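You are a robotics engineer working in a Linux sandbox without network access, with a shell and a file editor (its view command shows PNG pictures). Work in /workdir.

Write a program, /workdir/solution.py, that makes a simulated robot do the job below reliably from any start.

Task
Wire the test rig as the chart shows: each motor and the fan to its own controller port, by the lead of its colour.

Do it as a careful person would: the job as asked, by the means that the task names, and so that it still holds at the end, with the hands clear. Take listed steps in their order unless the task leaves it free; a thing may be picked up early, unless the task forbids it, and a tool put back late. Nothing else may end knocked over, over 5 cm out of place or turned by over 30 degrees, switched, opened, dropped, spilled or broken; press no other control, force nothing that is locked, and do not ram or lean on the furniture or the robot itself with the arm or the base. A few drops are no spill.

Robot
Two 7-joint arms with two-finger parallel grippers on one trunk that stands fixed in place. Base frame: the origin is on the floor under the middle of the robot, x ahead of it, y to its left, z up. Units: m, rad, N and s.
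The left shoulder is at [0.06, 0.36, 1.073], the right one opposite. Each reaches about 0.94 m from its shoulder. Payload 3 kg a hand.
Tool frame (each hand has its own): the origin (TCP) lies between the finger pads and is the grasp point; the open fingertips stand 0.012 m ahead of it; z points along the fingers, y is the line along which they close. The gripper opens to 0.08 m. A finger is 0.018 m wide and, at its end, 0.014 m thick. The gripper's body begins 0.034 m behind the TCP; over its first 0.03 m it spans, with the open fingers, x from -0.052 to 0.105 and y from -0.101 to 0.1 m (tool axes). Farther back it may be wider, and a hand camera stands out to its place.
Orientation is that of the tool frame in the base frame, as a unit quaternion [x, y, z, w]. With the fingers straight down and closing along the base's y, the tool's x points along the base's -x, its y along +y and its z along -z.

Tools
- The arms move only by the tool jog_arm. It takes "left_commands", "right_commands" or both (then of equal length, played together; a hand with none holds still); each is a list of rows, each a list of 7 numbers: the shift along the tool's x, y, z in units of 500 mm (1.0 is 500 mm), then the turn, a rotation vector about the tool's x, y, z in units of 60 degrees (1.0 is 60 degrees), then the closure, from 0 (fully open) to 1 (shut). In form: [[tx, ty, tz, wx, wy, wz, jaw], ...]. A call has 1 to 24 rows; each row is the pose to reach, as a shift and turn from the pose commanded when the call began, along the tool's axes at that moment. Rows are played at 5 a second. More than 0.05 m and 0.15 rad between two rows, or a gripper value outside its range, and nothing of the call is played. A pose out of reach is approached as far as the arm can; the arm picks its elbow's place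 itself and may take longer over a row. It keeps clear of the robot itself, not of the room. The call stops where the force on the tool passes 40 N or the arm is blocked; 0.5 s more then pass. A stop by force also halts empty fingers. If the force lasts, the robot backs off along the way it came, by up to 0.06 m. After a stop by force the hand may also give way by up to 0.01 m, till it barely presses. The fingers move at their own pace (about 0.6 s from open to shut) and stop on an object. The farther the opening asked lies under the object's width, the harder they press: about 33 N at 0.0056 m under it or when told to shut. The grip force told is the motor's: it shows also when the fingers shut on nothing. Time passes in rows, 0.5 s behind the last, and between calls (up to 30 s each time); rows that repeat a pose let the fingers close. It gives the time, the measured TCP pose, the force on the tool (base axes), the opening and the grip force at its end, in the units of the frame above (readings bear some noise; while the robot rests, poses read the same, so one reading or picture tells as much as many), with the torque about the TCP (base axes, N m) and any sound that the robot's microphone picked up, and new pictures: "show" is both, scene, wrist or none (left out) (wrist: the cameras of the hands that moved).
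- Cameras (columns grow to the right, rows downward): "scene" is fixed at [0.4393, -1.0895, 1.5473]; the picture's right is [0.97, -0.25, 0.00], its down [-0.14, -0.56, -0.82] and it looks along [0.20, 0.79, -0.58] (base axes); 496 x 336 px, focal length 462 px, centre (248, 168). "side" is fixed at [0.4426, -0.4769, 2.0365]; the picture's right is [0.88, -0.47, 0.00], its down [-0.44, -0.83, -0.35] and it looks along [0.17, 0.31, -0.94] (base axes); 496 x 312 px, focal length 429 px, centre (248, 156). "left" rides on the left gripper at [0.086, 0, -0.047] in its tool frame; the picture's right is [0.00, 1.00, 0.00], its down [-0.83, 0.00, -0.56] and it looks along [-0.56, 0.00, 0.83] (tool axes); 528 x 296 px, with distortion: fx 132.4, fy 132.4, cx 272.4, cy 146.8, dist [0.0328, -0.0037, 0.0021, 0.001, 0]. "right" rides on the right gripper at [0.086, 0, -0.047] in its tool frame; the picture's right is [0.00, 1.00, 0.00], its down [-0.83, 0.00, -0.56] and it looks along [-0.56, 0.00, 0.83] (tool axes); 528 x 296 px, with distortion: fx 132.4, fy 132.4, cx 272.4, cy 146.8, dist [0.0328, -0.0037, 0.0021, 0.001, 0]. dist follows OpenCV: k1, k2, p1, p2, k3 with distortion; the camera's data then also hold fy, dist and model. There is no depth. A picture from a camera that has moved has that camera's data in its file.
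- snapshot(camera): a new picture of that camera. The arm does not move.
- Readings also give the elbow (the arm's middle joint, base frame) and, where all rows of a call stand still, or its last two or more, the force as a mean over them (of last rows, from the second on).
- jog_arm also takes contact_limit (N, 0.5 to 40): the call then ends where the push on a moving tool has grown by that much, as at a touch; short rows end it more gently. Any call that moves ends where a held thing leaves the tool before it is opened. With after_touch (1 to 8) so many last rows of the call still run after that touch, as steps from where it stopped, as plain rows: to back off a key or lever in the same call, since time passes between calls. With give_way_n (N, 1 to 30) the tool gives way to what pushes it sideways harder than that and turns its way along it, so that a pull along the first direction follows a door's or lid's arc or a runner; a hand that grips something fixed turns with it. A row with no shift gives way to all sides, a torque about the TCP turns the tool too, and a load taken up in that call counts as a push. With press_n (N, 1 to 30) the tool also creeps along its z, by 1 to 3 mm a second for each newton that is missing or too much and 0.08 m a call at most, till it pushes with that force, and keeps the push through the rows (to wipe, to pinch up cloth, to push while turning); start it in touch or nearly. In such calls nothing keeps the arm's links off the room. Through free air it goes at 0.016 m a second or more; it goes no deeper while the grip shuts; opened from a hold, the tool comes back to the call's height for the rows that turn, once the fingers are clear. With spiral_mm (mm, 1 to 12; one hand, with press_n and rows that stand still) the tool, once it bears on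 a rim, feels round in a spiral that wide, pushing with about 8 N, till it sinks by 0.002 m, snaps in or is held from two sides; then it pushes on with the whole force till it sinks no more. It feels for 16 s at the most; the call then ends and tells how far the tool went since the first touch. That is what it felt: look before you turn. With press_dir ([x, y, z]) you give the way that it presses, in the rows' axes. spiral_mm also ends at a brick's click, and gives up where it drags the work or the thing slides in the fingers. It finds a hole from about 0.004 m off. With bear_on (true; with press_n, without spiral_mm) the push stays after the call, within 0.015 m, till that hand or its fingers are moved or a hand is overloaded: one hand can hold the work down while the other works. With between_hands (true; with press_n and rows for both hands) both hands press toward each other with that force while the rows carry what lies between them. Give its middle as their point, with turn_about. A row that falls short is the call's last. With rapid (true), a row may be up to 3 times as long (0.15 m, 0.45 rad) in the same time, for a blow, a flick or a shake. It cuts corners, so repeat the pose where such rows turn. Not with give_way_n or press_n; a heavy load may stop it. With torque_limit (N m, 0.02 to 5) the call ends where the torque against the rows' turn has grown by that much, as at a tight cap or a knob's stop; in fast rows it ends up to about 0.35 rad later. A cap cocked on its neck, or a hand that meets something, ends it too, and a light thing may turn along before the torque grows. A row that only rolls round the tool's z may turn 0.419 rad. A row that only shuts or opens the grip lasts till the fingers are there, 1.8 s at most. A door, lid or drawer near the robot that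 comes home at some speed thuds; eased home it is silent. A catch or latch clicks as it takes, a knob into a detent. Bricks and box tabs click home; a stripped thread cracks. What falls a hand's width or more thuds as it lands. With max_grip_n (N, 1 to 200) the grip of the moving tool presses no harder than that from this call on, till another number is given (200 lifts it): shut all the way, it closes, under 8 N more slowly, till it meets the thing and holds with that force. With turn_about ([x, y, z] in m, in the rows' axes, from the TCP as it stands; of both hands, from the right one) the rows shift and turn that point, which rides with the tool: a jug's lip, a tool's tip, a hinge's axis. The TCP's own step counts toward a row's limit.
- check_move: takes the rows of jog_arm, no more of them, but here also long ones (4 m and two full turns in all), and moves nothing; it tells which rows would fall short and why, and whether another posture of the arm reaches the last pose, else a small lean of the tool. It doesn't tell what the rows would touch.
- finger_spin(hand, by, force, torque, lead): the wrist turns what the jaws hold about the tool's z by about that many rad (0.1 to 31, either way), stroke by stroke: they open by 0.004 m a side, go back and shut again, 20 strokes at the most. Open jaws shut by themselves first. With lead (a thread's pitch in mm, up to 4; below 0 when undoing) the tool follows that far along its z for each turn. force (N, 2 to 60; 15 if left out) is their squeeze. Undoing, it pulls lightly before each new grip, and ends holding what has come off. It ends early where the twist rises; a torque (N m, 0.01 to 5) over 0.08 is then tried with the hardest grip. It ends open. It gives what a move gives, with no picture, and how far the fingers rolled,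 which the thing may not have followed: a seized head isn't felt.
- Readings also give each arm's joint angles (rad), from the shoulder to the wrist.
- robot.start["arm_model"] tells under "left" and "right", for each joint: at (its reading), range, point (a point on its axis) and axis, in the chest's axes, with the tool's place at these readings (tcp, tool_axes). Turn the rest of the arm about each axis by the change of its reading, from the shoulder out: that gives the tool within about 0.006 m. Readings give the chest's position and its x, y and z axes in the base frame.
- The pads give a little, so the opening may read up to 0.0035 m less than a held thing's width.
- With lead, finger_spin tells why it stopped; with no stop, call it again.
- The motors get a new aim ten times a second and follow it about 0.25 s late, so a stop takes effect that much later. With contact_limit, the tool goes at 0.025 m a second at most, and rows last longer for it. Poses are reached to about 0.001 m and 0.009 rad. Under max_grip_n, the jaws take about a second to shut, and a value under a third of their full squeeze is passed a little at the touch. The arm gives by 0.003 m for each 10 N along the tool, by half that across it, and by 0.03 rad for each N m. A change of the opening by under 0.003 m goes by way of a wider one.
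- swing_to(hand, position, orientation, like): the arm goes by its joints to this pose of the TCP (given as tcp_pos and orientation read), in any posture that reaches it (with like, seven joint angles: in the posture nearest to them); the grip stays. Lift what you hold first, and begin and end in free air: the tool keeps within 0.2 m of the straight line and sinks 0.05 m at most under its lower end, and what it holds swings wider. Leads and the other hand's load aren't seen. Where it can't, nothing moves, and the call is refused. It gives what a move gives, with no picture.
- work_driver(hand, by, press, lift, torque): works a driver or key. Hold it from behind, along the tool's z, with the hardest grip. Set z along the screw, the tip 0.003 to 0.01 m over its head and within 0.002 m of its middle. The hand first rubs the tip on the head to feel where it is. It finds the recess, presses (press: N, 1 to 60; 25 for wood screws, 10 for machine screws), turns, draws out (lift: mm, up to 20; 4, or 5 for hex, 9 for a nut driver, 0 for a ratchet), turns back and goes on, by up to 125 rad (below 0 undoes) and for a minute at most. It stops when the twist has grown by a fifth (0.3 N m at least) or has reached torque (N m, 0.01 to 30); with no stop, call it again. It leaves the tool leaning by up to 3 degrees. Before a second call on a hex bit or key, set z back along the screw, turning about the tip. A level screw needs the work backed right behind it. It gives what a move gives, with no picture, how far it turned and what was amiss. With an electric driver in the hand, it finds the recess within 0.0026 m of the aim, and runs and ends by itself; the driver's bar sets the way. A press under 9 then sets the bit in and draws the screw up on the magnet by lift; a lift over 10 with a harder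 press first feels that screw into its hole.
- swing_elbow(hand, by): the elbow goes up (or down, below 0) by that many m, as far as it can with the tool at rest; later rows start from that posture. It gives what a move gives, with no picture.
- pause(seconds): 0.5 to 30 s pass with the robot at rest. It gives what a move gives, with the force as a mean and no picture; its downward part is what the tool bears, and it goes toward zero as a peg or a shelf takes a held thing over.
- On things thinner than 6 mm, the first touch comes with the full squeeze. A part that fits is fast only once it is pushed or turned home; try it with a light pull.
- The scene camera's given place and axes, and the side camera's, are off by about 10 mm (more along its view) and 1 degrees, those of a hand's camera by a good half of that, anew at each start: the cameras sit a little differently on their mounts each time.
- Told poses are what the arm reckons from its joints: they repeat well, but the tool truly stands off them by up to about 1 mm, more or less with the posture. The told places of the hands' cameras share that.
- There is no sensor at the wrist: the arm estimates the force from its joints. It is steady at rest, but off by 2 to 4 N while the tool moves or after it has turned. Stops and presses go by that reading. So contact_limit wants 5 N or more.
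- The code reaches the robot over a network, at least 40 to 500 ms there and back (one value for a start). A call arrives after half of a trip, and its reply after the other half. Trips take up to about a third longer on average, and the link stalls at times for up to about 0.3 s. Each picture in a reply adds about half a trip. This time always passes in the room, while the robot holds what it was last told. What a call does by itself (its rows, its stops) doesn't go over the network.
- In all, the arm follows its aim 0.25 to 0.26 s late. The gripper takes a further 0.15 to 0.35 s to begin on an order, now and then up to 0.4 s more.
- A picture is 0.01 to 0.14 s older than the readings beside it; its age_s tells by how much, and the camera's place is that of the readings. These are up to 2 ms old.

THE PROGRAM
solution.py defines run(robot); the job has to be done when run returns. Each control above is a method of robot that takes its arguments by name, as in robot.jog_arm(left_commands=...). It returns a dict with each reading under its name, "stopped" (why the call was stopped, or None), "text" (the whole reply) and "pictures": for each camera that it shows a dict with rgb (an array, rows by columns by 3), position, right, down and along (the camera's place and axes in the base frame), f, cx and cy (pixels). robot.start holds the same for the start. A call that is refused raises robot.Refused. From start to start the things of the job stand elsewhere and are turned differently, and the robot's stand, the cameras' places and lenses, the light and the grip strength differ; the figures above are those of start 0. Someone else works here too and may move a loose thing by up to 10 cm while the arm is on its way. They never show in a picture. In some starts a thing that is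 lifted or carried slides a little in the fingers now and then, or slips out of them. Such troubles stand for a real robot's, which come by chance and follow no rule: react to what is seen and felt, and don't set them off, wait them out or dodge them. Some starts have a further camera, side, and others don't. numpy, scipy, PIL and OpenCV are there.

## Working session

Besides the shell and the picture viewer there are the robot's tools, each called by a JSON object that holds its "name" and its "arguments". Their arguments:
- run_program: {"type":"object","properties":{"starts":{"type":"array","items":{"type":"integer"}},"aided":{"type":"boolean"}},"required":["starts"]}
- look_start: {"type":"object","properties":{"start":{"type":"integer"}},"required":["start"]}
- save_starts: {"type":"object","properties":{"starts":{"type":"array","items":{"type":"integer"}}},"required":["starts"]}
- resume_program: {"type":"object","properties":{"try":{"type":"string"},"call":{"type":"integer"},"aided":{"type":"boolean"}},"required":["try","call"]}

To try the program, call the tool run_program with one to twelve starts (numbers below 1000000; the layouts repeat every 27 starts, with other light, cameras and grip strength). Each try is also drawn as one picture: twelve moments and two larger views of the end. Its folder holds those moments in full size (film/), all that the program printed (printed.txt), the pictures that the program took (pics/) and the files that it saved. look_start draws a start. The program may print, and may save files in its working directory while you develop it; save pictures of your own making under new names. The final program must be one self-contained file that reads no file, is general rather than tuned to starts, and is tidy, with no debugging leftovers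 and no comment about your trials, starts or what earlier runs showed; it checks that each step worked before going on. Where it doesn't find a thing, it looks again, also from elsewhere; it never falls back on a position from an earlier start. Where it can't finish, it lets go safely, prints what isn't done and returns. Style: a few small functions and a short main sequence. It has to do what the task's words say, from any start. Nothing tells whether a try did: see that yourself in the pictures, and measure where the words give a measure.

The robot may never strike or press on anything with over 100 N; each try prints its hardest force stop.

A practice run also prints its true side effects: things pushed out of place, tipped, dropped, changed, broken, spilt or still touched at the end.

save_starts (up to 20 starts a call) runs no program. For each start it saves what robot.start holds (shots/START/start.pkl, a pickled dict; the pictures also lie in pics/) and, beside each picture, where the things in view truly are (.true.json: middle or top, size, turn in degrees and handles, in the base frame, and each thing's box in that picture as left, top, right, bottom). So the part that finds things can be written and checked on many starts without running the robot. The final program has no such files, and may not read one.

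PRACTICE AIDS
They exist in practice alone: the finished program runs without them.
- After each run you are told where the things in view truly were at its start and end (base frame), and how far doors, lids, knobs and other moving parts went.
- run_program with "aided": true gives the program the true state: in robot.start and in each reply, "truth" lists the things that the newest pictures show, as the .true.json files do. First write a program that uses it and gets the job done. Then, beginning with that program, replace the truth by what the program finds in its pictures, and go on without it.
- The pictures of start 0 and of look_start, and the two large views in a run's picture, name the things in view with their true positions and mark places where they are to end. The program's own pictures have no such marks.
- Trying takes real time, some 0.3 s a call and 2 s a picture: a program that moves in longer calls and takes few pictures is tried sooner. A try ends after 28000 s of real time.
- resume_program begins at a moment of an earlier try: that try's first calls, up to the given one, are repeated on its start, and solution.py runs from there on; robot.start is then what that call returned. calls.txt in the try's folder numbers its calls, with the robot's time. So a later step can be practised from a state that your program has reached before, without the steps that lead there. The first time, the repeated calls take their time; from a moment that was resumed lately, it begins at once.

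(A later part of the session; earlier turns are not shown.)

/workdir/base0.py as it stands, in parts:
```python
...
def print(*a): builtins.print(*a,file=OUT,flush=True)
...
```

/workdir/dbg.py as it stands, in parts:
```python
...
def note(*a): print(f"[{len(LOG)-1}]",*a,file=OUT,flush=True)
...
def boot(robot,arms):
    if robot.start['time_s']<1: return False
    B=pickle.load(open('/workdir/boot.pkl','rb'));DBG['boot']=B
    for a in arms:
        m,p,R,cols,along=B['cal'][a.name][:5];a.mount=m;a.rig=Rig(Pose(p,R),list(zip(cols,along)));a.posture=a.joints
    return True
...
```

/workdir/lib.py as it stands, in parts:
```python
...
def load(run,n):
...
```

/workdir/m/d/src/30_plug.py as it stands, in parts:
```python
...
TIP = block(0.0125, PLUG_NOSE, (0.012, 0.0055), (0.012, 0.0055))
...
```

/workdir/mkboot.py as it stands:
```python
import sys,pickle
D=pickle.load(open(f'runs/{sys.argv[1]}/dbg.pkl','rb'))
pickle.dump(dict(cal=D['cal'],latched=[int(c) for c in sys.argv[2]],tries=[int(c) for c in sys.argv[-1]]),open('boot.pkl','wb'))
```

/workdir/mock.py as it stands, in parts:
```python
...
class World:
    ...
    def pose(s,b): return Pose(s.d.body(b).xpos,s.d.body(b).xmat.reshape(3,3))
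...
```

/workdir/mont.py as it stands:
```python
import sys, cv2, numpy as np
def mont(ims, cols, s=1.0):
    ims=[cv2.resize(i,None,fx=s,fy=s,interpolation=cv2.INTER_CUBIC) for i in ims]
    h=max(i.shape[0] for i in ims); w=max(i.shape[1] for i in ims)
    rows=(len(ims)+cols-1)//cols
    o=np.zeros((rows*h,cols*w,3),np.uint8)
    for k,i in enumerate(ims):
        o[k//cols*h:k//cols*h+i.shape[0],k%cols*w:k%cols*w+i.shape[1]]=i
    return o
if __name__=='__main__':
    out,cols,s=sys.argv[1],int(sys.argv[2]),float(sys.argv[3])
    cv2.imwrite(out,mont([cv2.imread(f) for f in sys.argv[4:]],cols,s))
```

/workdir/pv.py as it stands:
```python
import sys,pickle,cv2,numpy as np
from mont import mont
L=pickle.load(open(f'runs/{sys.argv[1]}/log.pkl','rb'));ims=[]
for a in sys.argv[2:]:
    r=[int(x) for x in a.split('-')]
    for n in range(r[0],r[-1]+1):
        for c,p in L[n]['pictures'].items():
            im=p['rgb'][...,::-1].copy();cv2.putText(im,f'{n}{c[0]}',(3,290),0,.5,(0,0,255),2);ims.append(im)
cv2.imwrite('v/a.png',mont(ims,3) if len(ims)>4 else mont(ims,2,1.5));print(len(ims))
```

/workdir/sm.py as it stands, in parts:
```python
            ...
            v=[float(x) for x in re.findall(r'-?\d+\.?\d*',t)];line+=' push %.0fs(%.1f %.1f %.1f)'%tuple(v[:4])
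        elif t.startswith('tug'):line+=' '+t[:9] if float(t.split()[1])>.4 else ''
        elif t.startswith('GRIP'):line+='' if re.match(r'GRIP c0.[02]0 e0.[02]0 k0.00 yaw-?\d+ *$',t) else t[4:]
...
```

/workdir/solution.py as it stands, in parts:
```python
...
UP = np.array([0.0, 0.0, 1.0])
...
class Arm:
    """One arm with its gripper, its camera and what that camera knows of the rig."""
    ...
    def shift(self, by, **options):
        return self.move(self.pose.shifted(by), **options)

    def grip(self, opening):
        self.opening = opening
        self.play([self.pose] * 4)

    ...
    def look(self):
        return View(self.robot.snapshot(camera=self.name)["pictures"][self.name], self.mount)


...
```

{"name": "run_program", "arguments": {"starts": [108,110,112,113,114,117,118,120,121,125,126,127]}}

```text
start 108: the program ran to its end; ended at 867 s after 450 calls; force stops 0; side effects: none; picture: runs/017_start108/film.png
truly, at the start (base frame, m): red lead middle [0.533, 0.142, 0.741]; red plug middle [0.593, 0.227, 0.746], turned -64.0 degrees; red plug middle [0.637, 0.137, 0.746], turned -64.0 degrees; blue lead middle [0.619, 0.07, 0.743]; blue plug middle [0.726, 0.083, 0.746], turned -115.0 degrees; blue plug middle [0.684, -0.007, 0.746], turned -115.0 degrees; yellow lead middle [0.632, -0.048, 0.743]; yellow plug middle [0.735, -0.062, 0.746], turned -126.0 degrees; yellow plug middle [0.676, -0.143, 0.746], turned -126.0 degrees; green lead middle [0.545, -0.138, 0.742]; green plug middle [0.638, -0.09, 0.747], turned -91.0 degrees; green plug middle [0.636, -0.19, 0.746], turned -91.0 degrees; orange lead middle [0.627, -0.364, 0.743]; orange plug middle [0.728, -0.34, 0.746], turned -106.0 degrees; orange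 plug middle [0.701, -0.437, 0.746], turned -106.0 degrees
truly, at the end (base frame, m): red lead middle [0.695, 0.09, 0.758]; red plug middle [0.782, 0.16, 0.77], turned -90.0 degrees; red plug middle [0.782, 0.02, 0.77], turned -90.0 degrees; blue lead middle [0.694, 0.026, 0.756]; blue plug middle [0.782, 0.09, 0.77], turned -90.0 degrees; blue plug middle [0.782, -0.027, 0.77], turned -90.0 degrees; yellow lead middle [0.698, -0.157, 0.755]; yellow plug middle [0.782, -0.075, 0.77], turned -90.0 degrees; yellow plug middle [0.782, -0.24, 0.77], turned -91.0 degrees; green lead middle [0.7, -0.213, 0.758]; green plug middle [0.782, -0.123, 0.771], turned -90.0 degrees; green plug middle [0.782, -0.305, 0.77], turned -91.0 degrees; orange lead middle [0.703, -0.271, 0.755]; orange plug middle [0.782, -0.171, 0.77], turned -89.0 degrees; orange plug middle [0.782, -0.37, 0.77], turned -90.0 degrees

start 110: the program ran to its end; ended at 803 s after 485 calls; force stops 0; side effects: none; picture: runs/017_start110/film.png
truly, at the start (base frame, m): red lead middle [0.652, 0.218, 0.743]; red plug middle [0.756, 0.212, 0.746], turned -122.0 degrees; red plug middle [0.703, 0.127, 0.746], turned -122.0 degrees; blue lead middle [0.563, -0.014, 0.743]; blue plug middle [0.653, 0.038, 0.746], turned -89.0 degrees; blue plug middle [0.656, -0.062, 0.746], turned -89.0 degrees; yellow lead middle [0.679, -0.119, 0.743]; yellow plug middle [0.759, -0.045, 0.746], turned -82.0 degrees; yellow plug middle [0.773, -0.144, 0.746], turned -82.0 degrees; green lead middle [0.668, -0.242, 0.743]; green plug middle [0.754, -0.183, 0.746], turned -84.0 degrees; green plug middle [0.764, -0.282, 0.746], turned -84.0 degrees; orange lead middle [0.603, -0.506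, 0.743]; orange plug middle [0.671, -0.428, 0.746], turned -70.0 degrees; orange plug middle [0.705, -0.522, 0.746], turned -70.0 degrees
truly, at the end (base frame, m): red lead middle [0.694, 0.04, 0.759]; red plug middle [0.782, 0.109, 0.771], turned -90.0 degrees; red plug middle [0.782, -0.029, 0.77], turned -91.0 degrees; blue lead middle [0.693, -0.018, 0.756]; blue plug middle [0.782, 0.04, 0.77], turned -90.0 degrees; blue plug middle [0.782, -0.077, 0.77], turned -90.0 degrees; yellow lead middle [0.699, -0.215, 0.759]; yellow plug middle [0.782, -0.125, 0.77], turned -90.0 degrees; yellow plug middle [0.782, -0.29, 0.77], turned -90.0 degrees; green lead middle [0.701, -0.264, 0.755]; green plug middle [0.782, -0.173, 0.77], turned -90.0 degrees; green plug middle [0.782, -0.355, 0.77], turned -90.0 degrees; orange lead middle [0.703, -0.32, 0.758]; orange plug middle [0.782, -0.221, 0.77], turned -90.0 degrees; orange plug middle [0.782, -0.42, 0.77], turned -90.0 degrees

start 112: the program ran to its end; ended at 938 s after 586 calls; force stops 0; side effects: none; picture: runs/017_start112/film.png
truly, at the start (base frame, m): red lead middle [0.533, 0.179, 0.743]; red plug middle [0.621, 0.236, 0.746], turned -86.0 degrees; red plug middle [0.628, 0.136, 0.746], turned -86.0 degrees; blue lead middle [0.568, 0.128, 0.743]; blue plug middle [0.656, 0.183, 0.746], turned -88.0 degrees; blue plug middle [0.662, 0.083, 0.746], turned -86.0 degrees; yellow lead middle [0.661, -0.098, 0.743]; yellow plug middle [0.749, -0.042, 0.746], turned -86.0 degrees; yellow plug middle [0.755, -0.142, 0.746], turned -86.0 degrees; green lead middle [0.568, -0.077, 0.743]; green plug middle [0.659, -0.026, 0.746], turned -89.0 degrees; green plug middle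 [0.66, -0.126, 0.747], turned -89.0 degrees; orange lead middle [0.674, -0.318, 0.743]; orange plug middle [0.774, -0.289, 0.746], turned -103.0 degrees; orange plug middle [0.753, -0.387, 0.746], turned -103.0 degrees
truly, at the end (base frame, m): red lead middle [0.695, 0.19, 0.758]; red plug middle [0.783, 0.26, 0.77], turned -90.0 degrees; red plug middle [0.782, 0.121, 0.77], turned -90.0 degrees; blue lead middle [0.693, 0.131, 0.755]; blue plug middle [0.782, 0.189, 0.77], turned -90.0 degrees; blue plug middle [0.783, 0.073, 0.77], turned -90.0 degrees; yellow lead middle [0.698, -0.053, 0.756]; yellow plug middle [0.782, 0.025, 0.77], turned -90.0 degrees; yellow plug middle [0.782, -0.14, 0.77], turned -90.0 degrees; green lead middle [0.701, -0.114, 0.756]; green plug middle [0.782, -0.023, 0.77], turned -90.0 degrees; green plug middle [0.782, -0.205, 0.77], turned -90.0 degrees; orange lead middle [0.704, -0.17, 0.757]; orange plug middle [0.782, -0.071, 0.77], turned -90.0 degrees; orange plug middle [0.782, -0.27, 0.77], turned -90.0 degrees

start 113: the program ran to its end; ended at 922 s after 449 calls; force stops 0; side effects: none; picture: runs/017_start113/film.png
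truly, at the start (base frame, m): red lead middle [0.547, 0.27, 0.742]; red plug middle [0.65, 0.283, 0.746], turned -111.0 degrees; red plug middle [0.614, 0.19, 0.747], turned -111.0 degrees; blue lead middle [0.65, 0.192, 0.743]; blue plug middle [0.754, 0.2, 0.746], turned -114.0 degrees; blue plug middle [0.713, 0.109, 0.746], turned -114.0 degrees; yellow lead middle [0.68, 0.02, 0.743]; yellow plug middle [0.774, 0.064, 0.746], turned -94.0 degrees; yellow plug middle [0.768, -0.036, 0.746], turned -94.0 degrees; green lead middle [0.661, -0.146, 0.743]; green plug middle [0.748, -0.09, 0.746], turned -86.0 degrees; green plug middle [0.756, -0.189, 0.746], turned -86.0 degrees; orange lead middle [0.669, -0.389, 0.743]; orange plug middle [0.716, -0.297, 0.746], turned -56.0 degrees; orange plug middle [0.772, -0.379, 0.746], turned -56.0 degrees
truly, at the end (base frame, m): red lead middle [0.694, 0.141, 0.759]; red plug middle [0.782, 0.21, 0.771], turned -90.0 degrees; red plug middle [0.782, 0.071, 0.77], turned -90.0 degrees; blue lead middle [0.693, 0.082, 0.756]; blue plug middle [0.782, 0.14, 0.771], turned -90.0 degrees; blue plug middle [0.782, 0.023, 0.77], turned -90.0 degrees; yellow lead middle [0.698, -0.107, 0.756]; yellow plug middle [0.782, -0.025, 0.77], turned -90.0 degrees; yellow plug middle [0.782, -0.19, 0.77], turned -90.0 degrees; green lead middle [0.7, -0.161, 0.755]; green plug middle [0.782, -0.073, 0.77], turned -90.0 degrees; green plug middle [0.782, -0.255, 0.77], turned -90.0 degrees; orange lead middle [0.703, -0.22, 0.758]; orange plug middle [0.782, -0.121, 0.77], turned -89.0 degrees; orange plug middle [0.782, -0.32, 0.769], turned -90.0 degrees

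start 114: the program ran to its end; ended at 927 s after 496 calls; force stops 0; side effects: none; picture: runs/017_start114/film.png
truly, at the start (base frame, m): red lead middle [0.614, 0.192, 0.743]; red plug middle [0.661, 0.285, 0.746], turned -56.0 degrees; red plug middle [0.717, 0.202, 0.746], turned -56.0 degrees; blue lead middle [0.526, 0.021, 0.741]; blue plug middle [0.623, 0.06, 0.746], turned -97.0 degrees; blue plug middle [0.611, -0.04, 0.746], turned -97.0 degrees; yellow lead middle [0.655, -0.155, 0.743]; yellow plug middle [0.742, -0.096, 0.746], turned -84.0 degrees; yellow plug middle [0.748, -0.196, 0.746], turned -83.0 degrees; green lead middle [0.648, -0.238, 0.744]; green plug middle [0.711, -0.154, 0.747], turned -65.0 degrees; green plug middle [0.751, -0.246, 0.746], turned -65.0 degrees; orange lead middle [0.693, -0.401, 0.743]; orange plug middle [0.741, -0.309, 0.746], turned -56.0 degrees; orange plug middle [0.797, -0.393, 0.746], turned -56.0 degrees
truly, at the end (base frame, m): red lead middle [0.695, 0.141, 0.756]; red plug middle [0.782, 0.21, 0.77], turned -90.0 degrees; red plug middle [0.782, 0.071, 0.77], turned -91.0 degrees; blue lead middle [0.693, 0.082, 0.758]; blue plug middle [0.782, 0.14, 0.77], turned -90.0 degrees; blue plug middle [0.782, 0.023, 0.771], turned -90.0 degrees; yellow lead middle [0.698, -0.107, 0.755]; yellow plug middle [0.782, -0.025, 0.77], turned -90.0 degrees; yellow plug middle [0.782, -0.19, 0.77], turned -90.0 degrees; green lead middle [0.7, -0.164, 0.759]; green plug middle [0.782, -0.073, 0.77], turned -90.0 degrees; green plug middle [0.782, -0.255, 0.771], turned -90.0 degrees; orange lead middle [0.703, -0.22, 0.76]; orange plug middle [0.782, -0.121, 0.77], turned -90.0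 degrees; orange plug middle [0.782, -0.32, 0.77], turned -91.0 degrees

start 117: the program ran to its end; ended at 881 s after 520 calls; force stops 0; side effects: none; picture: runs/017_start117/film.png
truly, at the start (base frame, m): red lead middle [0.609, 0.285, 0.743]; red plug middle [0.71, 0.31, 0.746], turned -104.0 degrees; red plug middle [0.685, 0.213, 0.746], turned -104.0 degrees; blue lead middle [0.67, 0.127, 0.743]; blue plug middle [0.744, 0.2, 0.746], turned -74.0 degrees; blue plug middle [0.771, 0.103, 0.746], turned -74.0 degrees; yellow lead middle [0.642, -0.043, 0.743]; yellow plug middle [0.743, -0.004, 0.746], turned -113.0 degrees; yellow plug middle [0.704, -0.096, 0.746], turned -113.0 degrees; green lead middle [0.595, -0.162, 0.743]; green plug middle [0.642, -0.069, 0.747], turned -56.0 degrees; green plug middle [0.699, -0.152, 0.746], turned -56.0 degrees; orange lead middle [0.531, -0.3, 0.741]; orange plug middle [0.63, -0.269, 0.746], turned -101.0 degrees; orange plug middle [0.61, -0.367, 0.746], turned -101.0 degrees
truly, at the end (base frame, m): red lead middle [0.695, 0.14, 0.758]; red plug middle [0.782, 0.21, 0.771], turned -90.0 degrees; red plug middle [0.782, 0.071, 0.77], turned -90.0 degrees; blue lead middle [0.693, 0.082, 0.756]; blue plug middle [0.782, 0.14, 0.77], turned -90.0 degrees; blue plug middle [0.783, 0.023, 0.77], turned -90.0 degrees; yellow lead middle [0.706, -0.126, 0.76]; yellow plug middle [0.782, -0.025, 0.77], turned -90.0 degrees; yellow plug middle [0.782, -0.19, 0.77], turned -91.0 degrees; green lead middle [0.7, -0.163, 0.756]; green plug middle [0.782, -0.073, 0.771], turned -90.0 degrees; green plug middle [0.782, -0.255, 0.77], turned -91.0 degrees; orange lead middle [0.703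, -0.221, 0.758]; orange plug middle [0.782, -0.121, 0.77], turned -89.0 degrees; orange plug middle [0.782, -0.32, 0.77], turned -90.0 degrees

start 118: the program ran to its end; ended at 828 s after 470 calls; force stops 0; side effects: none; picture: runs/017_start118/film.png
truly, at the start (base frame, m): red lead middle [0.668, 0.222, 0.743]; red plug middle [0.731, 0.305, 0.746], turned -66.0 degrees; red plug middle [0.772, 0.214, 0.746], turned -66.0 degrees; blue lead middle [0.645, 0.083, 0.743]; blue plug middle [0.726, 0.148, 0.746], turned -80.0 degrees; blue plug middle [0.744, 0.05, 0.746], turned -80.0 degrees; yellow lead middle [0.654, -0.048, 0.743]; yellow plug middle [0.749, -0.005, 0.746], turned -94.0 degrees; yellow plug middle [0.741, -0.105, 0.746], turned -94.0 degrees; green lead middle [0.635, -0.102, 0.744]; green plug middle [0.731, -0.061, 0.746], turned -95.0 degrees; green plug middle [0.722, -0.161, 0.746], turned -95.0 degrees; orange lead middle [0.538, -0.212, 0.742]; orange plug middle [0.642, -0.208, 0.746], turned -117.0 degrees; orange plug middle [0.597, -0.298, 0.746], turned -117.0 degrees
truly, at the end (base frame, m): red lead middle [0.694, 0.14, 0.758]; red plug middle [0.782, 0.21, 0.77], turned -90.0 degrees; red plug middle [0.782, 0.071, 0.77], turned -90.0 degrees; blue lead middle [0.693, 0.081, 0.756]; blue plug middle [0.782, 0.14, 0.77], turned -90.0 degrees; blue plug middle [0.782, 0.023, 0.77], turned -90.0 degrees; yellow lead middle [0.698, -0.108, 0.755]; yellow plug middle [0.782, -0.025, 0.77], turned -90.0 degrees; yellow plug middle [0.782, -0.19, 0.77], turned -90.0 degrees; green lead middle [0.7, -0.164, 0.757]; green plug middle [0.782, -0.073, 0.77], turned -89.0 degrees; green plug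 middle [0.782, -0.255, 0.77], turned -90.0 degrees; orange lead middle [0.703, -0.22, 0.758]; orange plug middle [0.782, -0.121, 0.769], turned -90.0 degrees; orange plug middle [0.782, -0.32, 0.77], turned -90.0 degrees

start 120: the program ran to its end; ended at 744 s after 469 calls; force stops 0; side effects: none; picture: runs/017_start120/film.png
truly, at the start (base frame, m): red lead middle [0.541, 0.095, 0.742]; red plug middle [0.602, 0.179, 0.746], turned -65.0 degrees; red plug middle [0.645, 0.089, 0.746], turned -65.0 degrees; blue lead middle [0.654, 0.12, 0.743]; blue plug middle [0.741, 0.179, 0.746], turned -85.0 degrees; blue plug middle [0.75, 0.079, 0.746], turned -85.0 degrees; yellow lead middle [0.604, -0.035, 0.743]; yellow plug middle [0.705, -0.009, 0.746], turned -104.0 degrees; yellow plug middle [0.681, -0.106, 0.746], turned -104.0 degrees; green lead middle [0.662, -0.209, 0.743]; green plug middle [0.74, -0.139, 0.746], turned -77.0 degrees; green plug middle [0.763, -0.237, 0.746], turned -77.0 degrees; orange lead middle [0.599, -0.407, 0.743]; orange plug middle [0.646, -0.314, 0.746], turned -56.0 degrees; orange plug middle [0.703, -0.397, 0.746], turned -56.0 degrees
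truly, at the end (base frame, m): red lead middle [0.695, 0.141, 0.758]; red plug middle [0.782, 0.21, 0.77], turned -90.0 degrees; red plug middle [0.782, 0.071, 0.77], turned -90.0 degrees; blue lead middle [0.693, 0.082, 0.756]; blue plug middle [0.782, 0.14, 0.77], turned -90.0 degrees; blue plug middle [0.782, 0.023, 0.77], turned -90.0 degrees; yellow lead middle [0.698, -0.107, 0.756]; yellow plug middle [0.782, -0.025, 0.77], turned -90.0 degrees; yellow plug middle [0.782, -0.19, 0.77], turned -90.0 degrees; green lead middle [0.701, -0.164, 0.755]; green plug middle [0.782, -0.073, 0.77], turned -90.0 degrees; green plug middle [0.782, -0.255, 0.77], turned -90.0 degrees; orange lead middle [0.703, -0.22, 0.76]; orange plug middle [0.782, -0.121, 0.771], turned -90.0 degrees; orange plug middle [0.782, -0.32, 0.77], turned -90.0 degrees

start 121: the program ran to its end; ended at 851 s after 498 calls; force stops 0; side effects: none; picture: runs/017_start121/film.png
truly, at the start (base frame, m): red lead middle [0.557, 0.045, 0.743]; red plug middle [0.628, 0.121, 0.746], turned -72.0 degrees; red plug middle [0.66, 0.026, 0.746], turned -72.0 degrees; blue lead middle [0.676, 0.1, 0.743]; blue plug middle [0.772, 0.109, 0.746], turned -114.0 degrees; blue plug middle [0.732, 0.018, 0.746], turned -114.0 degrees; yellow lead middle [0.621, -0.052, 0.743]; yellow plug middle [0.724, -0.037, 0.746], turned -110.0 degrees; yellow plug middle [0.689, -0.131, 0.746], turned -110.0 degrees; green lead middle [0.596, -0.236, 0.743]; green plug middle [0.692, -0.196, 0.746], turned -97.0 degrees; green plug middle [0.681, -0.296, 0.746], turned -96.0 degrees; orange lead middle [0.593, -0.402, 0.743]; orange plug middle [0.69, -0.365, 0.746], turned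 -98.0 degrees; orange plug middle [0.676, -0.464, 0.746], turned -98.0 degrees
truly, at the end (base frame, m): red lead middle [0.695, 0.09, 0.756]; red plug middle [0.782, 0.159, 0.771], turned -90.0 degrees; red plug middle [0.782, 0.021, 0.77], turned -90.0 degrees; blue lead middle [0.704, 0.033, 0.756]; blue plug middle [0.782, 0.09, 0.77], turned -90.0 degrees; blue plug middle [0.782, -0.027, 0.77], turned -90.0 degrees; yellow lead middle [0.697, -0.158, 0.757]; yellow plug middle [0.782, -0.075, 0.77], turned -90.0 degrees; yellow plug middle [0.782, -0.24, 0.77], turned -90.0 degrees; green lead middle [0.701, -0.214, 0.755]; green plug middle [0.782, -0.123, 0.77], turned -90.0 degrees; green plug middle [0.782, -0.305, 0.77], turned -90.0 degrees; orange lead middle [0.703, -0.27, 0.758]; orange plug middle [0.782, -0.171, 0.77], turned -90.0 degrees; orange plug middle [0.782, -0.37, 0.77], turned -90.0 degrees

start 125: the program ran to its end; ended at 956 s after 572 calls; force stops 0; side effects: none; picture: runs/017_start125/film.png
truly, at the start (base frame, m): red lead middle [0.588, 0.192, 0.743]; red plug middle [0.634, 0.286, 0.746], turned -55.0 degrees; red plug middle [0.692, 0.204, 0.746], turned -55.0 degrees; blue lead middle [0.658, 0.043, 0.743]; blue plug middle [0.713, 0.131, 0.746], turned -61.0 degrees; blue plug middle [0.762, 0.044, 0.746], turned -60.0 degrees; yellow lead middle [0.654, -0.166, 0.747]; yellow plug middle [0.734, -0.1, 0.746], turned -80.0 degrees; yellow plug middle [0.751, -0.198, 0.746], turned -80.0 degrees; green lead middle [0.556, -0.064, 0.743]; green plug middle [0.657, -0.039, 0.746], turned -105.0 degrees; green plug middle [0.632, -0.135, 0.746], turned -105.0 degrees; orange lead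 middle [0.589, -0.303, 0.743]; orange plug middle [0.693, -0.3, 0.746], turned -117.0 degrees; orange plug middle [0.647, -0.389, 0.746], turned -117.0 degrees
truly, at the end (base frame, m): red lead middle [0.695, 0.14, 0.757]; red plug middle [0.783, 0.21, 0.77], turned -90.0 degrees; red plug middle [0.782, 0.071, 0.77], turned -90.0 degrees; blue lead middle [0.693, 0.081, 0.756]; blue plug middle [0.782, 0.14, 0.77], turned -90.0 degrees; blue plug middle [0.782, 0.023, 0.77], turned -90.0 degrees; yellow lead middle [0.699, -0.108, 0.757]; yellow plug middle [0.782, -0.025, 0.77], turned -90.0 degrees; yellow plug middle [0.782, -0.19, 0.77], turned -90.0 degrees; green lead middle [0.7, -0.161, 0.758]; green plug middle [0.782, -0.073, 0.77], turned -90.0 degrees; green plug middle [0.782, -0.255, 0.77], turned -90.0 degrees; orange lead middle [0.703, -0.22, 0.758]; orange plug middle [0.782, -0.121, 0.771], turned -89.0 degrees; orange plug middle [0.782, -0.32, 0.77], turned -90.0 degrees

start 126: the program ran to its end; ended at 859 s after 497 calls; force stops 0; side effects: none; picture: runs/017_start126/film.png
truly, at the start (base frame, m): red lead middle [0.621, 0.316, 0.743]; red plug middle [0.725, 0.32, 0.746], turned -117.0 degrees; red plug middle [0.68, 0.23, 0.746], turned -117.0 degrees; blue lead middle [0.629, 0.129, 0.743]; blue plug middle [0.724, 0.171, 0.746], turned -95.0 degrees; blue plug middle [0.716, 0.071, 0.746], turned -95.0 degrees; yellow lead middle [0.665, -0.004, 0.743]; yellow plug middle [0.769, 0.0, 0.746], turned -117.0 degrees; yellow plug middle [0.724, -0.09, 0.746], turned -117.0 degrees; green lead middle [0.648, -0.187, 0.743]; green plug middle [0.761, -0.163, 0.746], turned -124.0 degrees;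 green plug middle [0.705, -0.246, 0.746], turned -124.0 degrees; orange lead middle [0.521, -0.201, 0.739]; orange plug middle [0.624, -0.191, 0.747], turned -113.0 degrees; orange plug middle [0.585, -0.283, 0.746], turned -113.0 degrees
truly, at the end (base frame, m): red lead middle [0.695, 0.14, 0.757]; red plug middle [0.782, 0.209, 0.77], turned -90.0 degrees; red plug middle [0.782, 0.07, 0.77], turned -90.0 degrees; blue lead middle [0.693, 0.081, 0.755]; blue plug middle [0.782, 0.14, 0.77], turned -90.0 degrees; blue plug middle [0.782, 0.023, 0.77], turned -90.0 degrees; yellow lead middle [0.698, -0.108, 0.756]; yellow plug middle [0.782, -0.026, 0.77], turned -90.0 degrees; yellow plug middle [0.782, -0.19, 0.77], turned -90.0 degrees; green lead middle [0.706, -0.182, 0.755]; green plug middle [0.782, -0.074, 0.77], turned -90.0 degrees; green plug middle [0.782, -0.256, 0.77], turned -90.0 degrees; orange lead middle [0.703, -0.221, 0.76]; orange plug middle [0.782, -0.121, 0.77], turned -90.0 degrees; orange plug middle [0.782, -0.32, 0.77], turned -90.0 degrees

start 127: the program ran to its end; ended at 774 s after 496 calls; force stops 0; side effects: none; picture: runs/017_start127/film.png
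truly, at the start (base frame, m): red lead middle [0.671, 0.229, 0.743]; red plug middle [0.774, 0.234, 0.746], turned -116.0 degrees; red plug middle [0.732, 0.144, 0.746], turned -116.0 degrees; blue lead middle [0.53, 0.025, 0.741]; blue plug middle [0.607, 0.096, 0.746], turned -76.0 degrees; blue plug middle [0.631, -0.001, 0.746], turned -76.0 degrees; yellow lead middle [0.653, 0.042, 0.747]; yellow plug middle [0.751, 0.071, 0.746], turned -102.0 degrees; yellow plug middle [0.73, -0.027, 0.746], turned -102.0 degrees; green lead middle [0.648, -0.09, 0.743]; green plug middle [0.752, -0.089, 0.746], turned -118.0 degrees; green plug middle [0.705, -0.177, 0.746], turned -118.0 degrees; orange lead middle [0.645, -0.317, 0.743]; orange plug middle [0.713, -0.237, 0.746], turned -69.0 degrees; orange plug middle [0.749, -0.331, 0.746], turned -69.0 degrees
truly, at the end (base frame, m): red lead middle [0.695, 0.19, 0.756]; red plug middle [0.783, 0.26, 0.77], turned -90.0 degrees; red plug middle [0.783, 0.121, 0.77], turned -90.0 degrees; blue lead middle [0.693, 0.137, 0.757]; blue plug middle [0.783, 0.19, 0.77], turned -90.0 degrees; blue plug middle [0.782, 0.073, 0.77], turned -90.0 degrees; yellow lead middle [0.699, -0.058, 0.756]; yellow plug middle [0.783, 0.025, 0.77], turned -90.0 degrees; yellow plug middle [0.782, -0.14, 0.77], turned -90.0 degrees; green lead middle [0.701, -0.114, 0.756]; green plug middle [0.782, -0.023, 0.77], turned -90.0 degrees; green plug middle [0.782, -0.205, 0.77], turned -90.0 degrees; orange lead middle [0.702, -0.17, 0.763]; orange plug middle [0.782, -0.071, 0.77], turned -90.0 degrees; orange plug middle [0.782, -0.27, 0.77], turned -90.0 degrees
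```

```bash
cd /workdir; sed -i "s/elif t.startswith('tug')/elif t.startswith('pressed'):line+=' '+t[:12] if float(t.split()[1])>.9 else ''\n        elif t.startswith('tug')/" sm.py; cat > sb.sh <<'E'
#!/bin/bash
cd /workdir
for d in runs/$1_*; do python sm.py ${d#runs/} | grep -E "==|TROUBLE|NOT IN|<|MISSING|cord|END|GAVE|check|FISH|TIP|REFUSED|push.*push|hcov|Error" | cut -c1-${2:-200}; cat $d/printed.txt; done
E
chmod +x sb.sh; ./sb.sh 017
```

```text
== 017_start108
[431] R orange 9: check w15.1 END 10 wall 1014.8383226394653 cpu 41.672820147
== 017_start110
 MISSING {9}
[50] R green 8: @0.765 -0.281 6° w15.0 held(-0.0 -0.0 -0°) top0.53 push 5s(1.9 -0.3 0.9) OK MISSING {9}
[135] R yellow 7: @0.774 -0.143 8° c1.89 e0.19 k0.00 yaw13 cord-30 PULL[-13. -2.] STAGE 0.715 -0.154 1 w2.6
[465] R orange 9: check w15.0 END 11 wall 1037.8398492336273 cpu 45.371288677
== 017_start112
[126] L blue 1: @0.658 0.183 6° c0.65 e0.00 k0.65 yaw5  <136:row 6: touch> dz7.3 TROUBLE something is in the fingers' way
[326] R green 5: @0.660 -0.027 50° mis0.25 cov0.39 c1.58 e0.21 k1.37 yaw50 entry[ 27. -23.]  <336:row 19: touch> dz7.8 TROUBLE something is in the fingers' way <340:heard: pop, pop>
[371] R green 5: @0.668 -0.035 58° cov0.02 c2.00 e0.27 k0.03 yaw58 cord-30 entry[ 17. -11.] STAGE 0.715 -0.064 11 w2.4
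[567] R orange 9: check w15.0 END 16 wall 1196.723195552826 cpu 60.563025768
== 017_start113
[430] R orange 9: check w15.2 pressed 1.00 END 10 wall 1035.5304210186005 cpu 42.012495484
== 017_start114
[152] R green 5: ASIDE @0.711 -0.153 25° c1.27 e0.27 k0.00 yaw25 cord-30 entry[-8. 18.] STAGE 0.625 -0.089 4 w3.2
[255] R green 5: @0.634 -0.080 68° c1.85 e0.15 k0.00 yaw73 cord-30 STAGE 0.715 -0.114 13 w3.2
[477] R orange 9: check w15.4 END 12 wall 1111.2332546710968 cpu 48.189842151
== 017_start117
[73] R orange 6: @0.630 -0.269 -11° c1.85 e0.15 k0.00 yaw-11 cord-30 STAGE 0.714 -0.227 -2 w2.8
[203] R yellow 7: @0.698 -0.096 -14° cov0.09 c2.12 e0.26 k0.16 yaw-0 cord-30 PULL[-36. 7.] STAGE 0.714 -0.165 -2 w2.8
[253] L blue 3: @0.772 0.104 16° c1.88 e0.18 k0.00 yaw16 cord-30 PULL[-11. -3.] STAGE 0.715 0.060 3 w2.8
[449] R green 5: check w15.0 tug 0.499
[501] R orange 9: check w15.0 END 13 wall 1161.519301891327 cpu 49.335869302
== 017_start118
[257] L red 2: @0.772 0.214 24° c1.88 e0.18 k0.00 yaw24 cord-30 PULL[-10. -4.] STAGE 0.714 0.194 4 w2.7
[451] R orange 9: check w15.2 END 11 wall 1004.4542422294617 cpu 44.163740317
== 017_start120
[204] L red 2: ASIDE @0.645 0.089 25° c1.25 e0.25 k0.00 yaw25 cord-50 STAGE 0.655 0.011 4 w2.7
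[411] R orange 6: check w15.3 pressed 0.90
[450] R orange 9: check w15.3 END 11 wall 974.0313730239868 cpu 43.463172537
== 017_start121
[179] R yellow 4: @0.725 -0.047 43° w15.0 held(-0.0 -0.0 -0°) push 10s(-0.4 -0.7 -0.6) OK MISSING {6}
[214] L red 2: ASIDE @0.659 0.027 18° c1.27 e0.27 k0.00 yaw18 cord-30 entry[ 6. -19.] STAGE 0.699 -0.053 3 w2.4
[319] L red 0: @0.630 0.122 54° w15.0 held(-0.0 -0.0 -0°) push 10s(1.4 -0.7 1.4) OK MISSING {6}
[471] R orange 9: check w15.0 MISSING {6} END 11 wall 1091.197982788086 cpu 45.278540431
== 017_start125
[283] R green 5: @0.670 -0.045 66° c2.34 e0.64 k0.00 yaw75 cord-104 entry[-19. 5.] STAGE 0.713 -0.115 13 w2.0
[308] R green 5: @0.659 -0.061 69° c2.24 e0.54 k0.00 yaw62 cord-84 entry[-18. 9.] STAGE 0.713 -0.085 13 w1.6
[333] R green 5: @0.681 -0.046 63° mis0.28 cov0.28 c2.44 e0.74 k0.00 yaw74 cord-124 entry[-19. 6.] STAGE 0.713 -0.115 12 w2.4
[358] R green 5: @0.672 -0.064 62° mis0.30 cov0.35 c2.44 e0.74 k0.00 yaw73 cord-124 entry[-19. 6.] STAGE 0.683 -0.100 46 w2.0
[383] R green 5: @0.663 -0.087 67° cov0.22 c2.36 e0.50 k0.16 yaw53 cord-64 PULL[-27. -53.] STAGE 0.623 -0.100 13 w2.0
[553] R orange 9: check w15.2 END 15 wall 1204.868166923523 cpu 54.445641637
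== 017_start126
[255] R yellow 7: @0.724 -0.094 -3° cov0.08 c1.92 e0.22 k0.00 yaw-3 cord-30 PULL[-25. 1.] STAGE 0.715 -0.166 0 w3.0
[478] R orange 9: check w15.3 END 12 wall 1036.3447513580322 cpu 45.310273337
== 017_start127
[46] L red 0: @0.774 0.234 -26° c1.89 e0.19 k0.00 yaw-26 cord-30 PULL[-11. 6.] STAGE 0.714 0.260 -5 w2.9
[203] L blue 3: @0.670 -0.004 -41° cov0.11 c1.93 e0.23 k0.00 yaw-43 cord-30 PULL[-22. 18.] STAGE 0.714 0.073 -8 w2.9
[477] R orange 9: check w15.3 END 12 wall 1041.112521648407 cpu 46.812151178
```

```bash
cd /workdir && sed -n '/^\[326\]/,/^\[372\]/p' runs/017_start112/out.txt | cut -c1-230; python - <<'E'
import pickle,numpy as np
L=pickle.load(open('/workdir/runs/017_start112/log.pkl','rb'))
for k in range(333,343): print(k,L[k]['call'],L[k].get('right_tcp_pos'),L[k].get('right_ft_force'),L[k].get('right_gripper_width'))
E
python pv.py 017_start112 324-332 343-348
```

```text
[326] LOOK filled [0, 1, 2, 3, 4, 6, 7, 8, 9] [('g', 5, '0.662 -0.029 44')]
[326] STEP right green 5 t 529.0 [(5, '', 0.7, 12.4)]
[333]    free fit (0.6602 -0.0274 0.7449 yaw 49.8 up -1.2) 0.25008486794401724 [ 0.66  -0.027  0.747] -0.012338465644877594
[333]    fit (0.6601 -0.0273 0.7453 yaw 49.7 up 0.0) 0.2513948774482809 cover 0.3894230769230769 err [0. 0. 0. 0. 0. 0.]
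[333]    GRIP c1.58 e0.21 k1.37 yaw50  entry[ 27. -23.]  
[336]    >> stopped in row 19 (right hand): the force on the tool changed by as much as was asked; the commanded pose now lies on the row's line, as far along as the tool got
[336]    down [ 4.367 -1.101  7.76 ] [3.7 0.7 0.3]
[336]    TROUBLE something is in the fingers' way
[339]       true green []
[340]    >> heard: pop, pop
[345] LOOK filled [0, 1, 2, 3, 6, 8, 9] [('y', 4, '0.723 0.015 22'), ('y', 7, '0.770 -0.128 -24'), ('g', 5, '0.663 -0.029 59')]
[345] STEP right yellow 7 t 561.4 [(4, '', 1.6, 11.2), (7, 'g', 1.2, 2.6), (5, '', 3.4, 5.0)]
[352]    free fit (0.7698 -0.1313 0.7444 yaw -13.8 up 0.8) 0.0870959656389993 [ 0.77  -0.132  0.743] 0.02980005449059349
[352]    fit (0.7697 -0.1314 0.7453 yaw -13.8 up 0.0) 0.08782682309910242 cover 0.002403846153846154 err [0. 0. 0. 0. 0. 0.]
[352]    GRIP c0.20 e0.20 k0.00 yaw-2    
[355]    down [ 0.179 -0.476  0.36 ] [-0.3  0.3  1.2]
[356]    width 0.015 43.1
[359]    in hand [0. 0. 0. 0. 0. 0.] 1.0 true [-0. -0. -0. -0. -0. -0.] cover 0.0 0.015
[361]    >> the right tool went since the first touch: [0.0062, -0.0001, 0.0005] | heard: snap | stopped in row 3 (right hand): it sank and bears again, or is held from two sides; the commanded pose is now the measured one
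[361]    pushed 4.2999999999999545 [-0.114  0.099  0.76 ] [-1.  -1.6 -1.4]
[362]    tug 0.09999998679971106 [ 5.4 -0.5 -1.9]
[366]    OK
[366]       true yellow []
[371] LOOK filled [0, 1, 2, 3, 6, 7, 8, 9] [('y', 4, '0.726 0.011 37'), ('g', 5, '0.668 -0.036 52')]
[371] STEP right green 5 t 601.9 [(4, '', 0.4, 11.2), (5, '', -0.7, 1.8)]
[378]    free fit (0.6684 -0.0352 0.7447 yaw 58.2 up -0.2) 0.1769922643395112 [ 0.669 -0.036  0.744] 0.04123260717971435
[378]    fit (0.6685 -0.0353 0.7453 yaw 58.3 up 0.0) 0.17615452442883525 cover 0.02403846153846154 err [0. 0. 0. 0. 0. 0.]
[378]    GRIP c2.00 e0.27 k0.03 yaw58 cord-30 entry[ 17. -11.]  STAGE 0.715 -0.064 11
[381]    down [ 0.576 -0.495  0.86 ] [-0.9 -1.7  0.2]
[382]    width 0.0024 43.4
[390]       true green []
[396] LOOK filled [0, 1, 2, 3, 6, 7, 8, 9] [('y', 4, '0.728 0.011 44'), ('g', 5, '0.716 -0.063 22')]
[396] STEP right green 5 t 643.6 [(4, '', -0.4, 11.2), (5, '', -1.4, 4.8)]
[403]    free fit (0.7164 -0.0628 0.7443 yaw 20.2 up 0.0) 0.1613410665277684 [ 0.717 -0.063  0.744] 0.0040473276309650206
[403]    fit (0.7164 -0.0628 0.7453 yaw 20.2 up 0.0) 0.16242757581087758 cover 0.0 err [0. 0. 0. 0. 0. 0.]
[403]    GRIP c0.44 e0.12 k0.32 yaw20  entry[-7. 19.]  
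[406]    down [ 0.1    0.657 -0.44 ] [0.9 0.8 2.8]
[407]    width 0.015 42.7
[411]    in hand [0. 0. 0. 0. 0. 0.] 0.9 true [-0. -0. -0. -0. -0. -0.] cover 0.01201923076923077 0.015
[413]    >> the right tool went since the first touch: [0.0064, -0.0002, 0.0006] | heard: snap | stopped in row 3 (right hand): it sank and bears again, or is held from two sides; the commanded pose is now the measured one
[413]    pushed 4.199999999999932 [0.526 0.303 0.26 ] [-0.9  1.6 -0.9]
[414]    tug 0.09994860533018073 [ 5.4  3.4 -2.2]
[418]    OK
[418]       true green []
[423] LOOK filled [0, 1, 2, 3, 5, 6, 7, 8, 9] [('y', 4, '0.728 0.010 44')]
[423] STEP left yellow 4 t 687.3 [(4, '', -1.5, 11.2)]
[430]    free fit (0.7266 0.0115 0.7443 yaw 40.0 up -0.6) 0.11768513786089642 [0.726 0.012 0.745] 0.006633314774542579
[430]    fit (0.7265 0.0115 0.7453 yaw 40.1 up 0.0) 0.11561029960559245 cover 0.0 err [0. 0. 0. 0. 0. 0.]
[430]    GRIP c0.20 e0.20 k0.00 yaw29    
[433]    down [-0.01   0.025  0.003] [0.3 0.9 0.1]
[434]    width 0.015 43.3
[437]    in hand [0. 0. 0. 0. 0. 0.] 1.0 true [-0. -0. -0. -0. -0. -0.] cover 0.0 0.015
[439]    >> the left tool went since the first touch: [0.0066, 0.0002, 0.0006] | heard: snap | stopped in row 3 (left hand): it sank and bears again, or is held from two sides; the commanded pose is now the measured one
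[439]    pushed 4.600000000000023 [ 0.244 -0.108  0.703] [-1.6  0.4  0.6]
[440]    tug 0.0 [ 5.9 -1.5 -1. ]
[444]    OK
[444]       true yellow []
[450] LOOK filled [0, 1, 2, 3, 4, 5, 6, 7, 8, 9] []
[450] CHECK left red 0 t 728.8 []
[454]    down [ 0.166  0.177 -0.797] [ 0.5 -1.3 -0.1]
[455]    width 0.015 42.8
[456]    pressed 0.20011832152953854 [-22.2   0.3   4.3]
[458]    tug 0.09999992983390095 [ 4.2 -0.5 -1.2]
[462]       true red []
[463] CHECK left blue 1 t 754.2 []
[467]    down [ 0.048 -0.427  0.403] [-0.5  1.7 -0.4]
[468]    width 0.015 42.5
[469]    pressed 0.29999978950170286 [-21.9   4.7   4.8]
[471]    tug 0.1999998596678019 [6.1 0.7 0.1]
[475]       true blue []
[476] CHECK left red 2 t 772.7 []
[480]    down [ 0.43  -0.06   0.403] [-0.9  0.1  0.5]
[481]    width 0.015 42.9
[482]    pressed 0.3999997193356038 [-22.5   3.4   5.8]
[484]    tug 0.1001183916956376 [ 4.9 -1.2  1.6]
[488]       true red []
[489] CHECK left blue 3 t 791.8 []
[493]    down [0.087 0.144 0.103] [-0.6 -1.6  1.1]
[494]    width 0.015 42.8
[495]    pressed 0.3002367132252872 [-23.    3.    6.7]
[497]    tug 0.09999992983390095 [ 4.7 -1.7  1.9]
[501]       true blue []
[502] CHECK left yellow 4 t 810.7 []
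[506]    down [ 0.344 -0.11   0.103] [-0.8  0.5  0. ]
[507]    width 0.0152 42.8
[508]    pressed 0.2001183215296496 [-21.8   4.5   4.1]
[510]    tug 0.00011846186173665732 [ 5.9 -2.4 -0.6]
[514]       true yellow []
[515] CHECK right green 5 t 811.5 []
[519]    down [-0.374 -0.298 -0.04 ] [ 1.5 -0.4  0.5]
[520]    width 0.015 43.2
[521]    pressed 0.2999999603991332 [-20.4  -4.5   5.8]
[523]    tug 0.19999997359942212 [5.  1.2 0.4]
[527]       true green []
[528] CHECK right orange 6 t 852.7 []
[532]    down [ 0.05   0.095 -0.14 ] [ 0.3 -0.7  1.3]
[533]    width 0.015 42.9
[534]    pressed 0.29994857892960286 [-23.9  -4.8   5.9]
[536]    tug 0.09999998679971106 [6.2 1.6 1.7]
[540]       true orange []
[541] CHECK right yellow 7 t 871.7 []
[545]    down [ 0.686  0.498 -0.64 ] [-0.9 -0.1  0.7]
[546]    width 0.015 42.8
[547]    pressed 0.2998971974600725 [-22.2  -5.8   4.5]
[549]    tug 0.09999998679971106 [ 4.9 -2.3 -0.5]
[553]       true yellow []
[554] CHECK right green 8 t 890.2 []
[558]    down [ 0.319  0.011 -0.04 ] [ 1.4 -0.3  1. ]
[559]    width 0.015 43.5
[560]    pressed 0.2999485789297138 [-21.3  -3.5   5.4]
[562]    tug 0.09999998679982208 [6.9 0.4 1. ]
[566]       true green []
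[567] CHECK right orange 9 t 909.1 []
[571]    down [ 0.152 -0.349 -0.74 ] [-0.9 -0.4  1.3]
[572]    width 0.015 42.6
[573]    pressed 0.3999485657293139 [-22.3  -1.4   5.7]
[575]    tug 0.09999998679971106 [5.9 0.7 0.9]
[579]       true orange []
[584] LOOK filled [0, 1, 2, 3, 4, 5, 6, 7, 8, 9] []
[584] END 16
[586] wall 1196.723195552826 cpu 60.563025768
333 snapshot None None None
334 jog_arm [0.6844, -0.0534, 0.8023] [1.0, -0.5, -1.9] 0.022
335 jog_arm [0.6842, -0.0525, 0.79] [1.7, -0.6, -1.0] 0.022
336 jog_arm [0.6619, -0.0315, 0.7657] [3.7, 0.7, 0.3] 0.0216
337 jog_arm [0.6623, -0.0313, 0.7652] [2.3, 0.6, 0.4] 0.0232
338 jog_arm [0.6622, -0.0315, 0.8086] [4.2, 0.0, -2.8] 0.0232
339 jog_arm [0.667, -0.0334, 0.8085] [9.9, -1.5, -1.9] 0.0494
340 jog_arm [0.6275, -0.1684, 0.8919] [-1.1, 1.2, -1.2] 0.0504
341 swing_to [0.6306, -0.1693, 0.8901] [-2.0, -0.1, 0.3] 0.0504
342 jog_arm [0.6304, -0.1697, 0.8898] [-1.5, 0.1, 0.6] 0.0504
7
```

View /workdir/v/a.png

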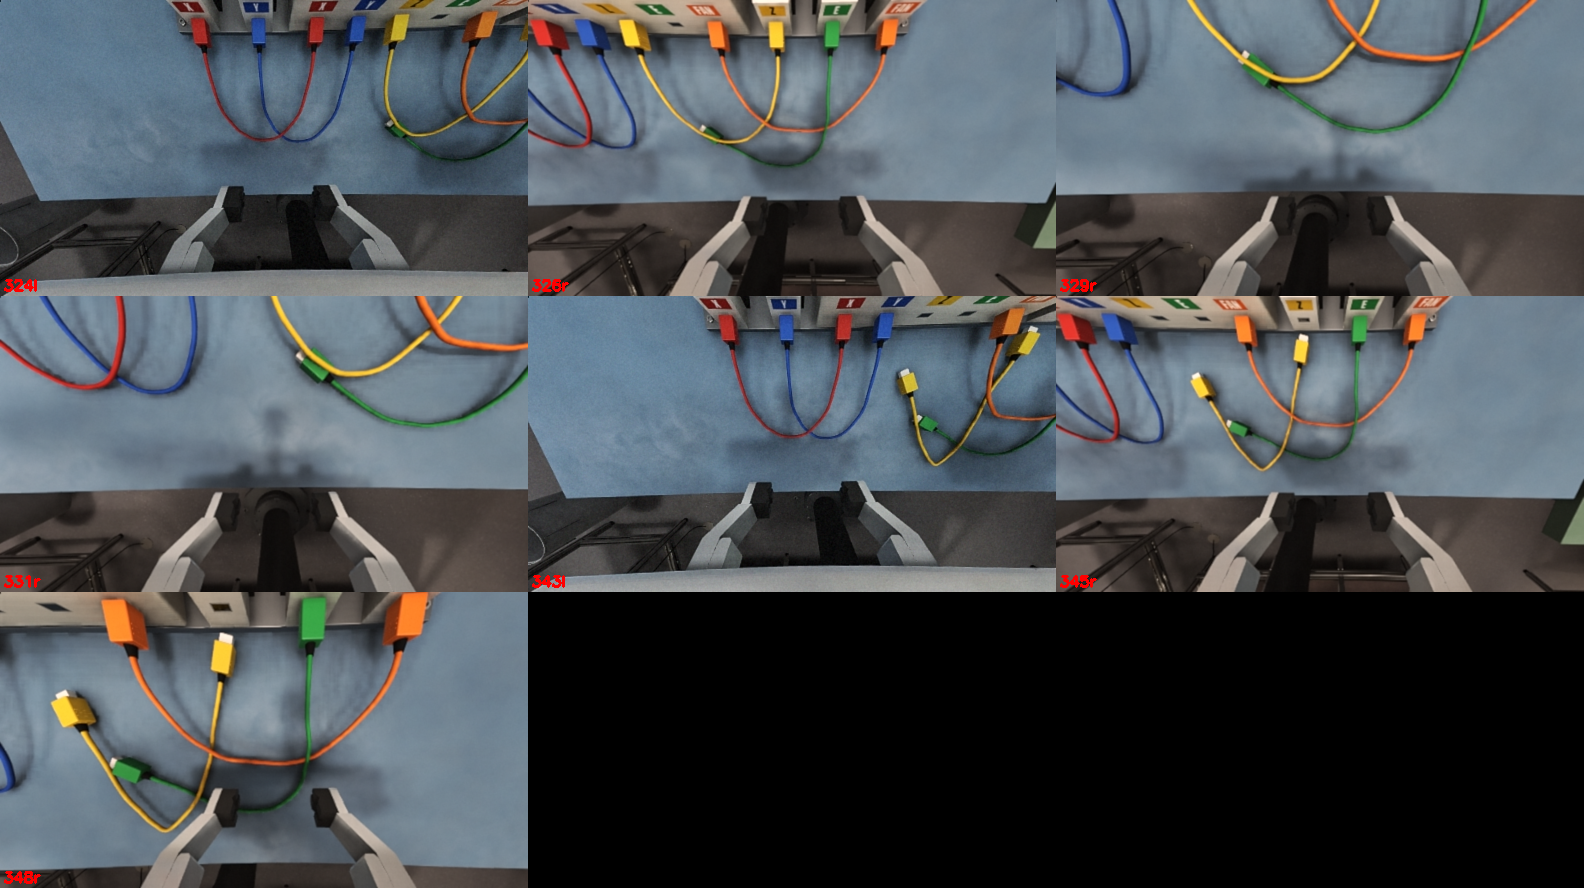

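```bash
cd /workdir && cat > exp3.py <<'E'

@spied
def run(robot):
    arms = [Arm(robot, "left"), Arm(robot, "right")]
    boot(robot, arms); a = arms[1]
    def st(t): a.look(); note(t, a.pose.p, a.force, a.width)
    st('begin')
    a.shift(0.02*UP); st('up20')
    a.shift(0.025*UP); st('up45')
    a.shift([0.02,0,0]); st('fwd')
    a.grip(0.05); st('open')
    a.shift([0.02,0,0.02]); st('fwd up')
    a.shift([0.0,0,0.03],contact_limit=6); st('up')
    a.grip(0.01); st('shut')
E
cat dbg.py src/*.py exp3.py > solution.py; python mkboot.py 017_start112 0 012346789
```

```text
(no output)
```

{"name": "resume_program", "arguments": {"try": "017_start112", "call": 337}}

```text
start 112: the program ran to its end; ended at 560 s after 15 calls; force stops 0; side effects: none; picture: runs/018_start112/film.png
truly, at the start (base frame, m): red lead middle [0.533, 0.179, 0.743]; red plug middle [0.621, 0.236, 0.746], turned -86.0 degrees; red plug middle [0.628, 0.136, 0.746], turned -86.0 degrees; blue lead middle [0.568, 0.128, 0.743]; blue plug middle [0.656, 0.183, 0.746], turned -88.0 degrees; blue plug middle [0.662, 0.083, 0.746], turned -86.0 degrees; yellow lead middle [0.661, -0.098, 0.743]; yellow plug middle [0.749, -0.042, 0.746], turned -86.0 degrees; yellow plug middle [0.755, -0.142, 0.746], turned -86.0 degrees; green lead middle [0.568, -0.077, 0.743]; green plug middle [0.659, -0.026, 0.746], turned -89.0 degrees; green plug middle [0.66, -0.126, 0.747], turned -89.0 degrees; orange lead middle [0.674, -0.318, 0.743]; orange plug middle [0.774, -0.289, 0.746], turned -103.0 degrees; orange plug middle [0.753, -0.387, 0.746], turned -103.0 degrees
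truly, at the end (base frame, m): red lead middle [0.695, 0.19, 0.758]; red plug middle [0.783, 0.259, 0.77], turned -89.0 degrees; red plug middle [0.782, 0.121, 0.771], turned -90.0 degrees; blue lead middle [0.693, 0.131, 0.756]; blue plug middle [0.783, 0.19, 0.77], turned -90.0 degrees; blue plug middle [0.782, 0.073, 0.77], turned -90.0 degrees; yellow lead middle [0.696, -0.055, 0.759]; yellow plug middle [0.781, 0.022, 0.771], turned -82.0 degrees; yellow plug middle [0.782, -0.14, 0.77], turned -93.0 degrees; green lead middle [0.656, -0.158, 0.75]; green plug middle [0.663, -0.027, 0.746], turned -30.0 degrees; green plug middle [0.782, -0.205, 0.77], turned -90.0 degrees; orange lead middle [0.703, -0.171, 0.76]; orange plug middle [0.782, -0.071, 0.77], turned -89.0 degrees; orange plug middle [0.782, -0.27, 0.77], turned -90.0 degrees; wiring chart middle [1.028, -0.091, 0.873], turned -95.0 degrees
```

```bash
cd /workdir && cat runs/018_start112/out.txt | cut -c1-200; python - <<'E'
import pickle,cv2,numpy as np
from mont import mont
L=pickle.load(open('runs/018_start112/log.pkl','rb'))
cv2.imwrite('v/a.png',mont([d['pictures']['right']['rgb'][110:260,180:370,::-1].copy() for d in L if d['call']=='snapshot'],4,2))
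E
```

```text
[1] begin [ 0.662 -0.031  0.765] [2.3 0.6 0.4] 0.0232
[3] up20 [ 0.661 -0.032  0.784] [ 1.7 -0.2 -1.9] 0.0232
[5] up45 [ 0.662 -0.032  0.809] [ 3.6 -0.5 -1.5] 0.0232
[7] fwd [ 0.681 -0.031  0.809] [-1.1 -0.5 -0.5] 0.0236
[9] open [ 0.68  -0.031  0.809] [-1.  -0.3  0.3] 0.0496
[11] fwd up [ 0.701 -0.031  0.829] [-1.9  1.2 -0.5] 0.0496
[13] up [ 0.7   -0.031  0.86 ] [ 0.   0.  -0.1] 0.0496
[15] shut [ 0.7   -0.031  0.859] [ 0.8 -0.3  0.5] 0.0092
[15] wall 12.620583534240723 cpu 0.773585863
```

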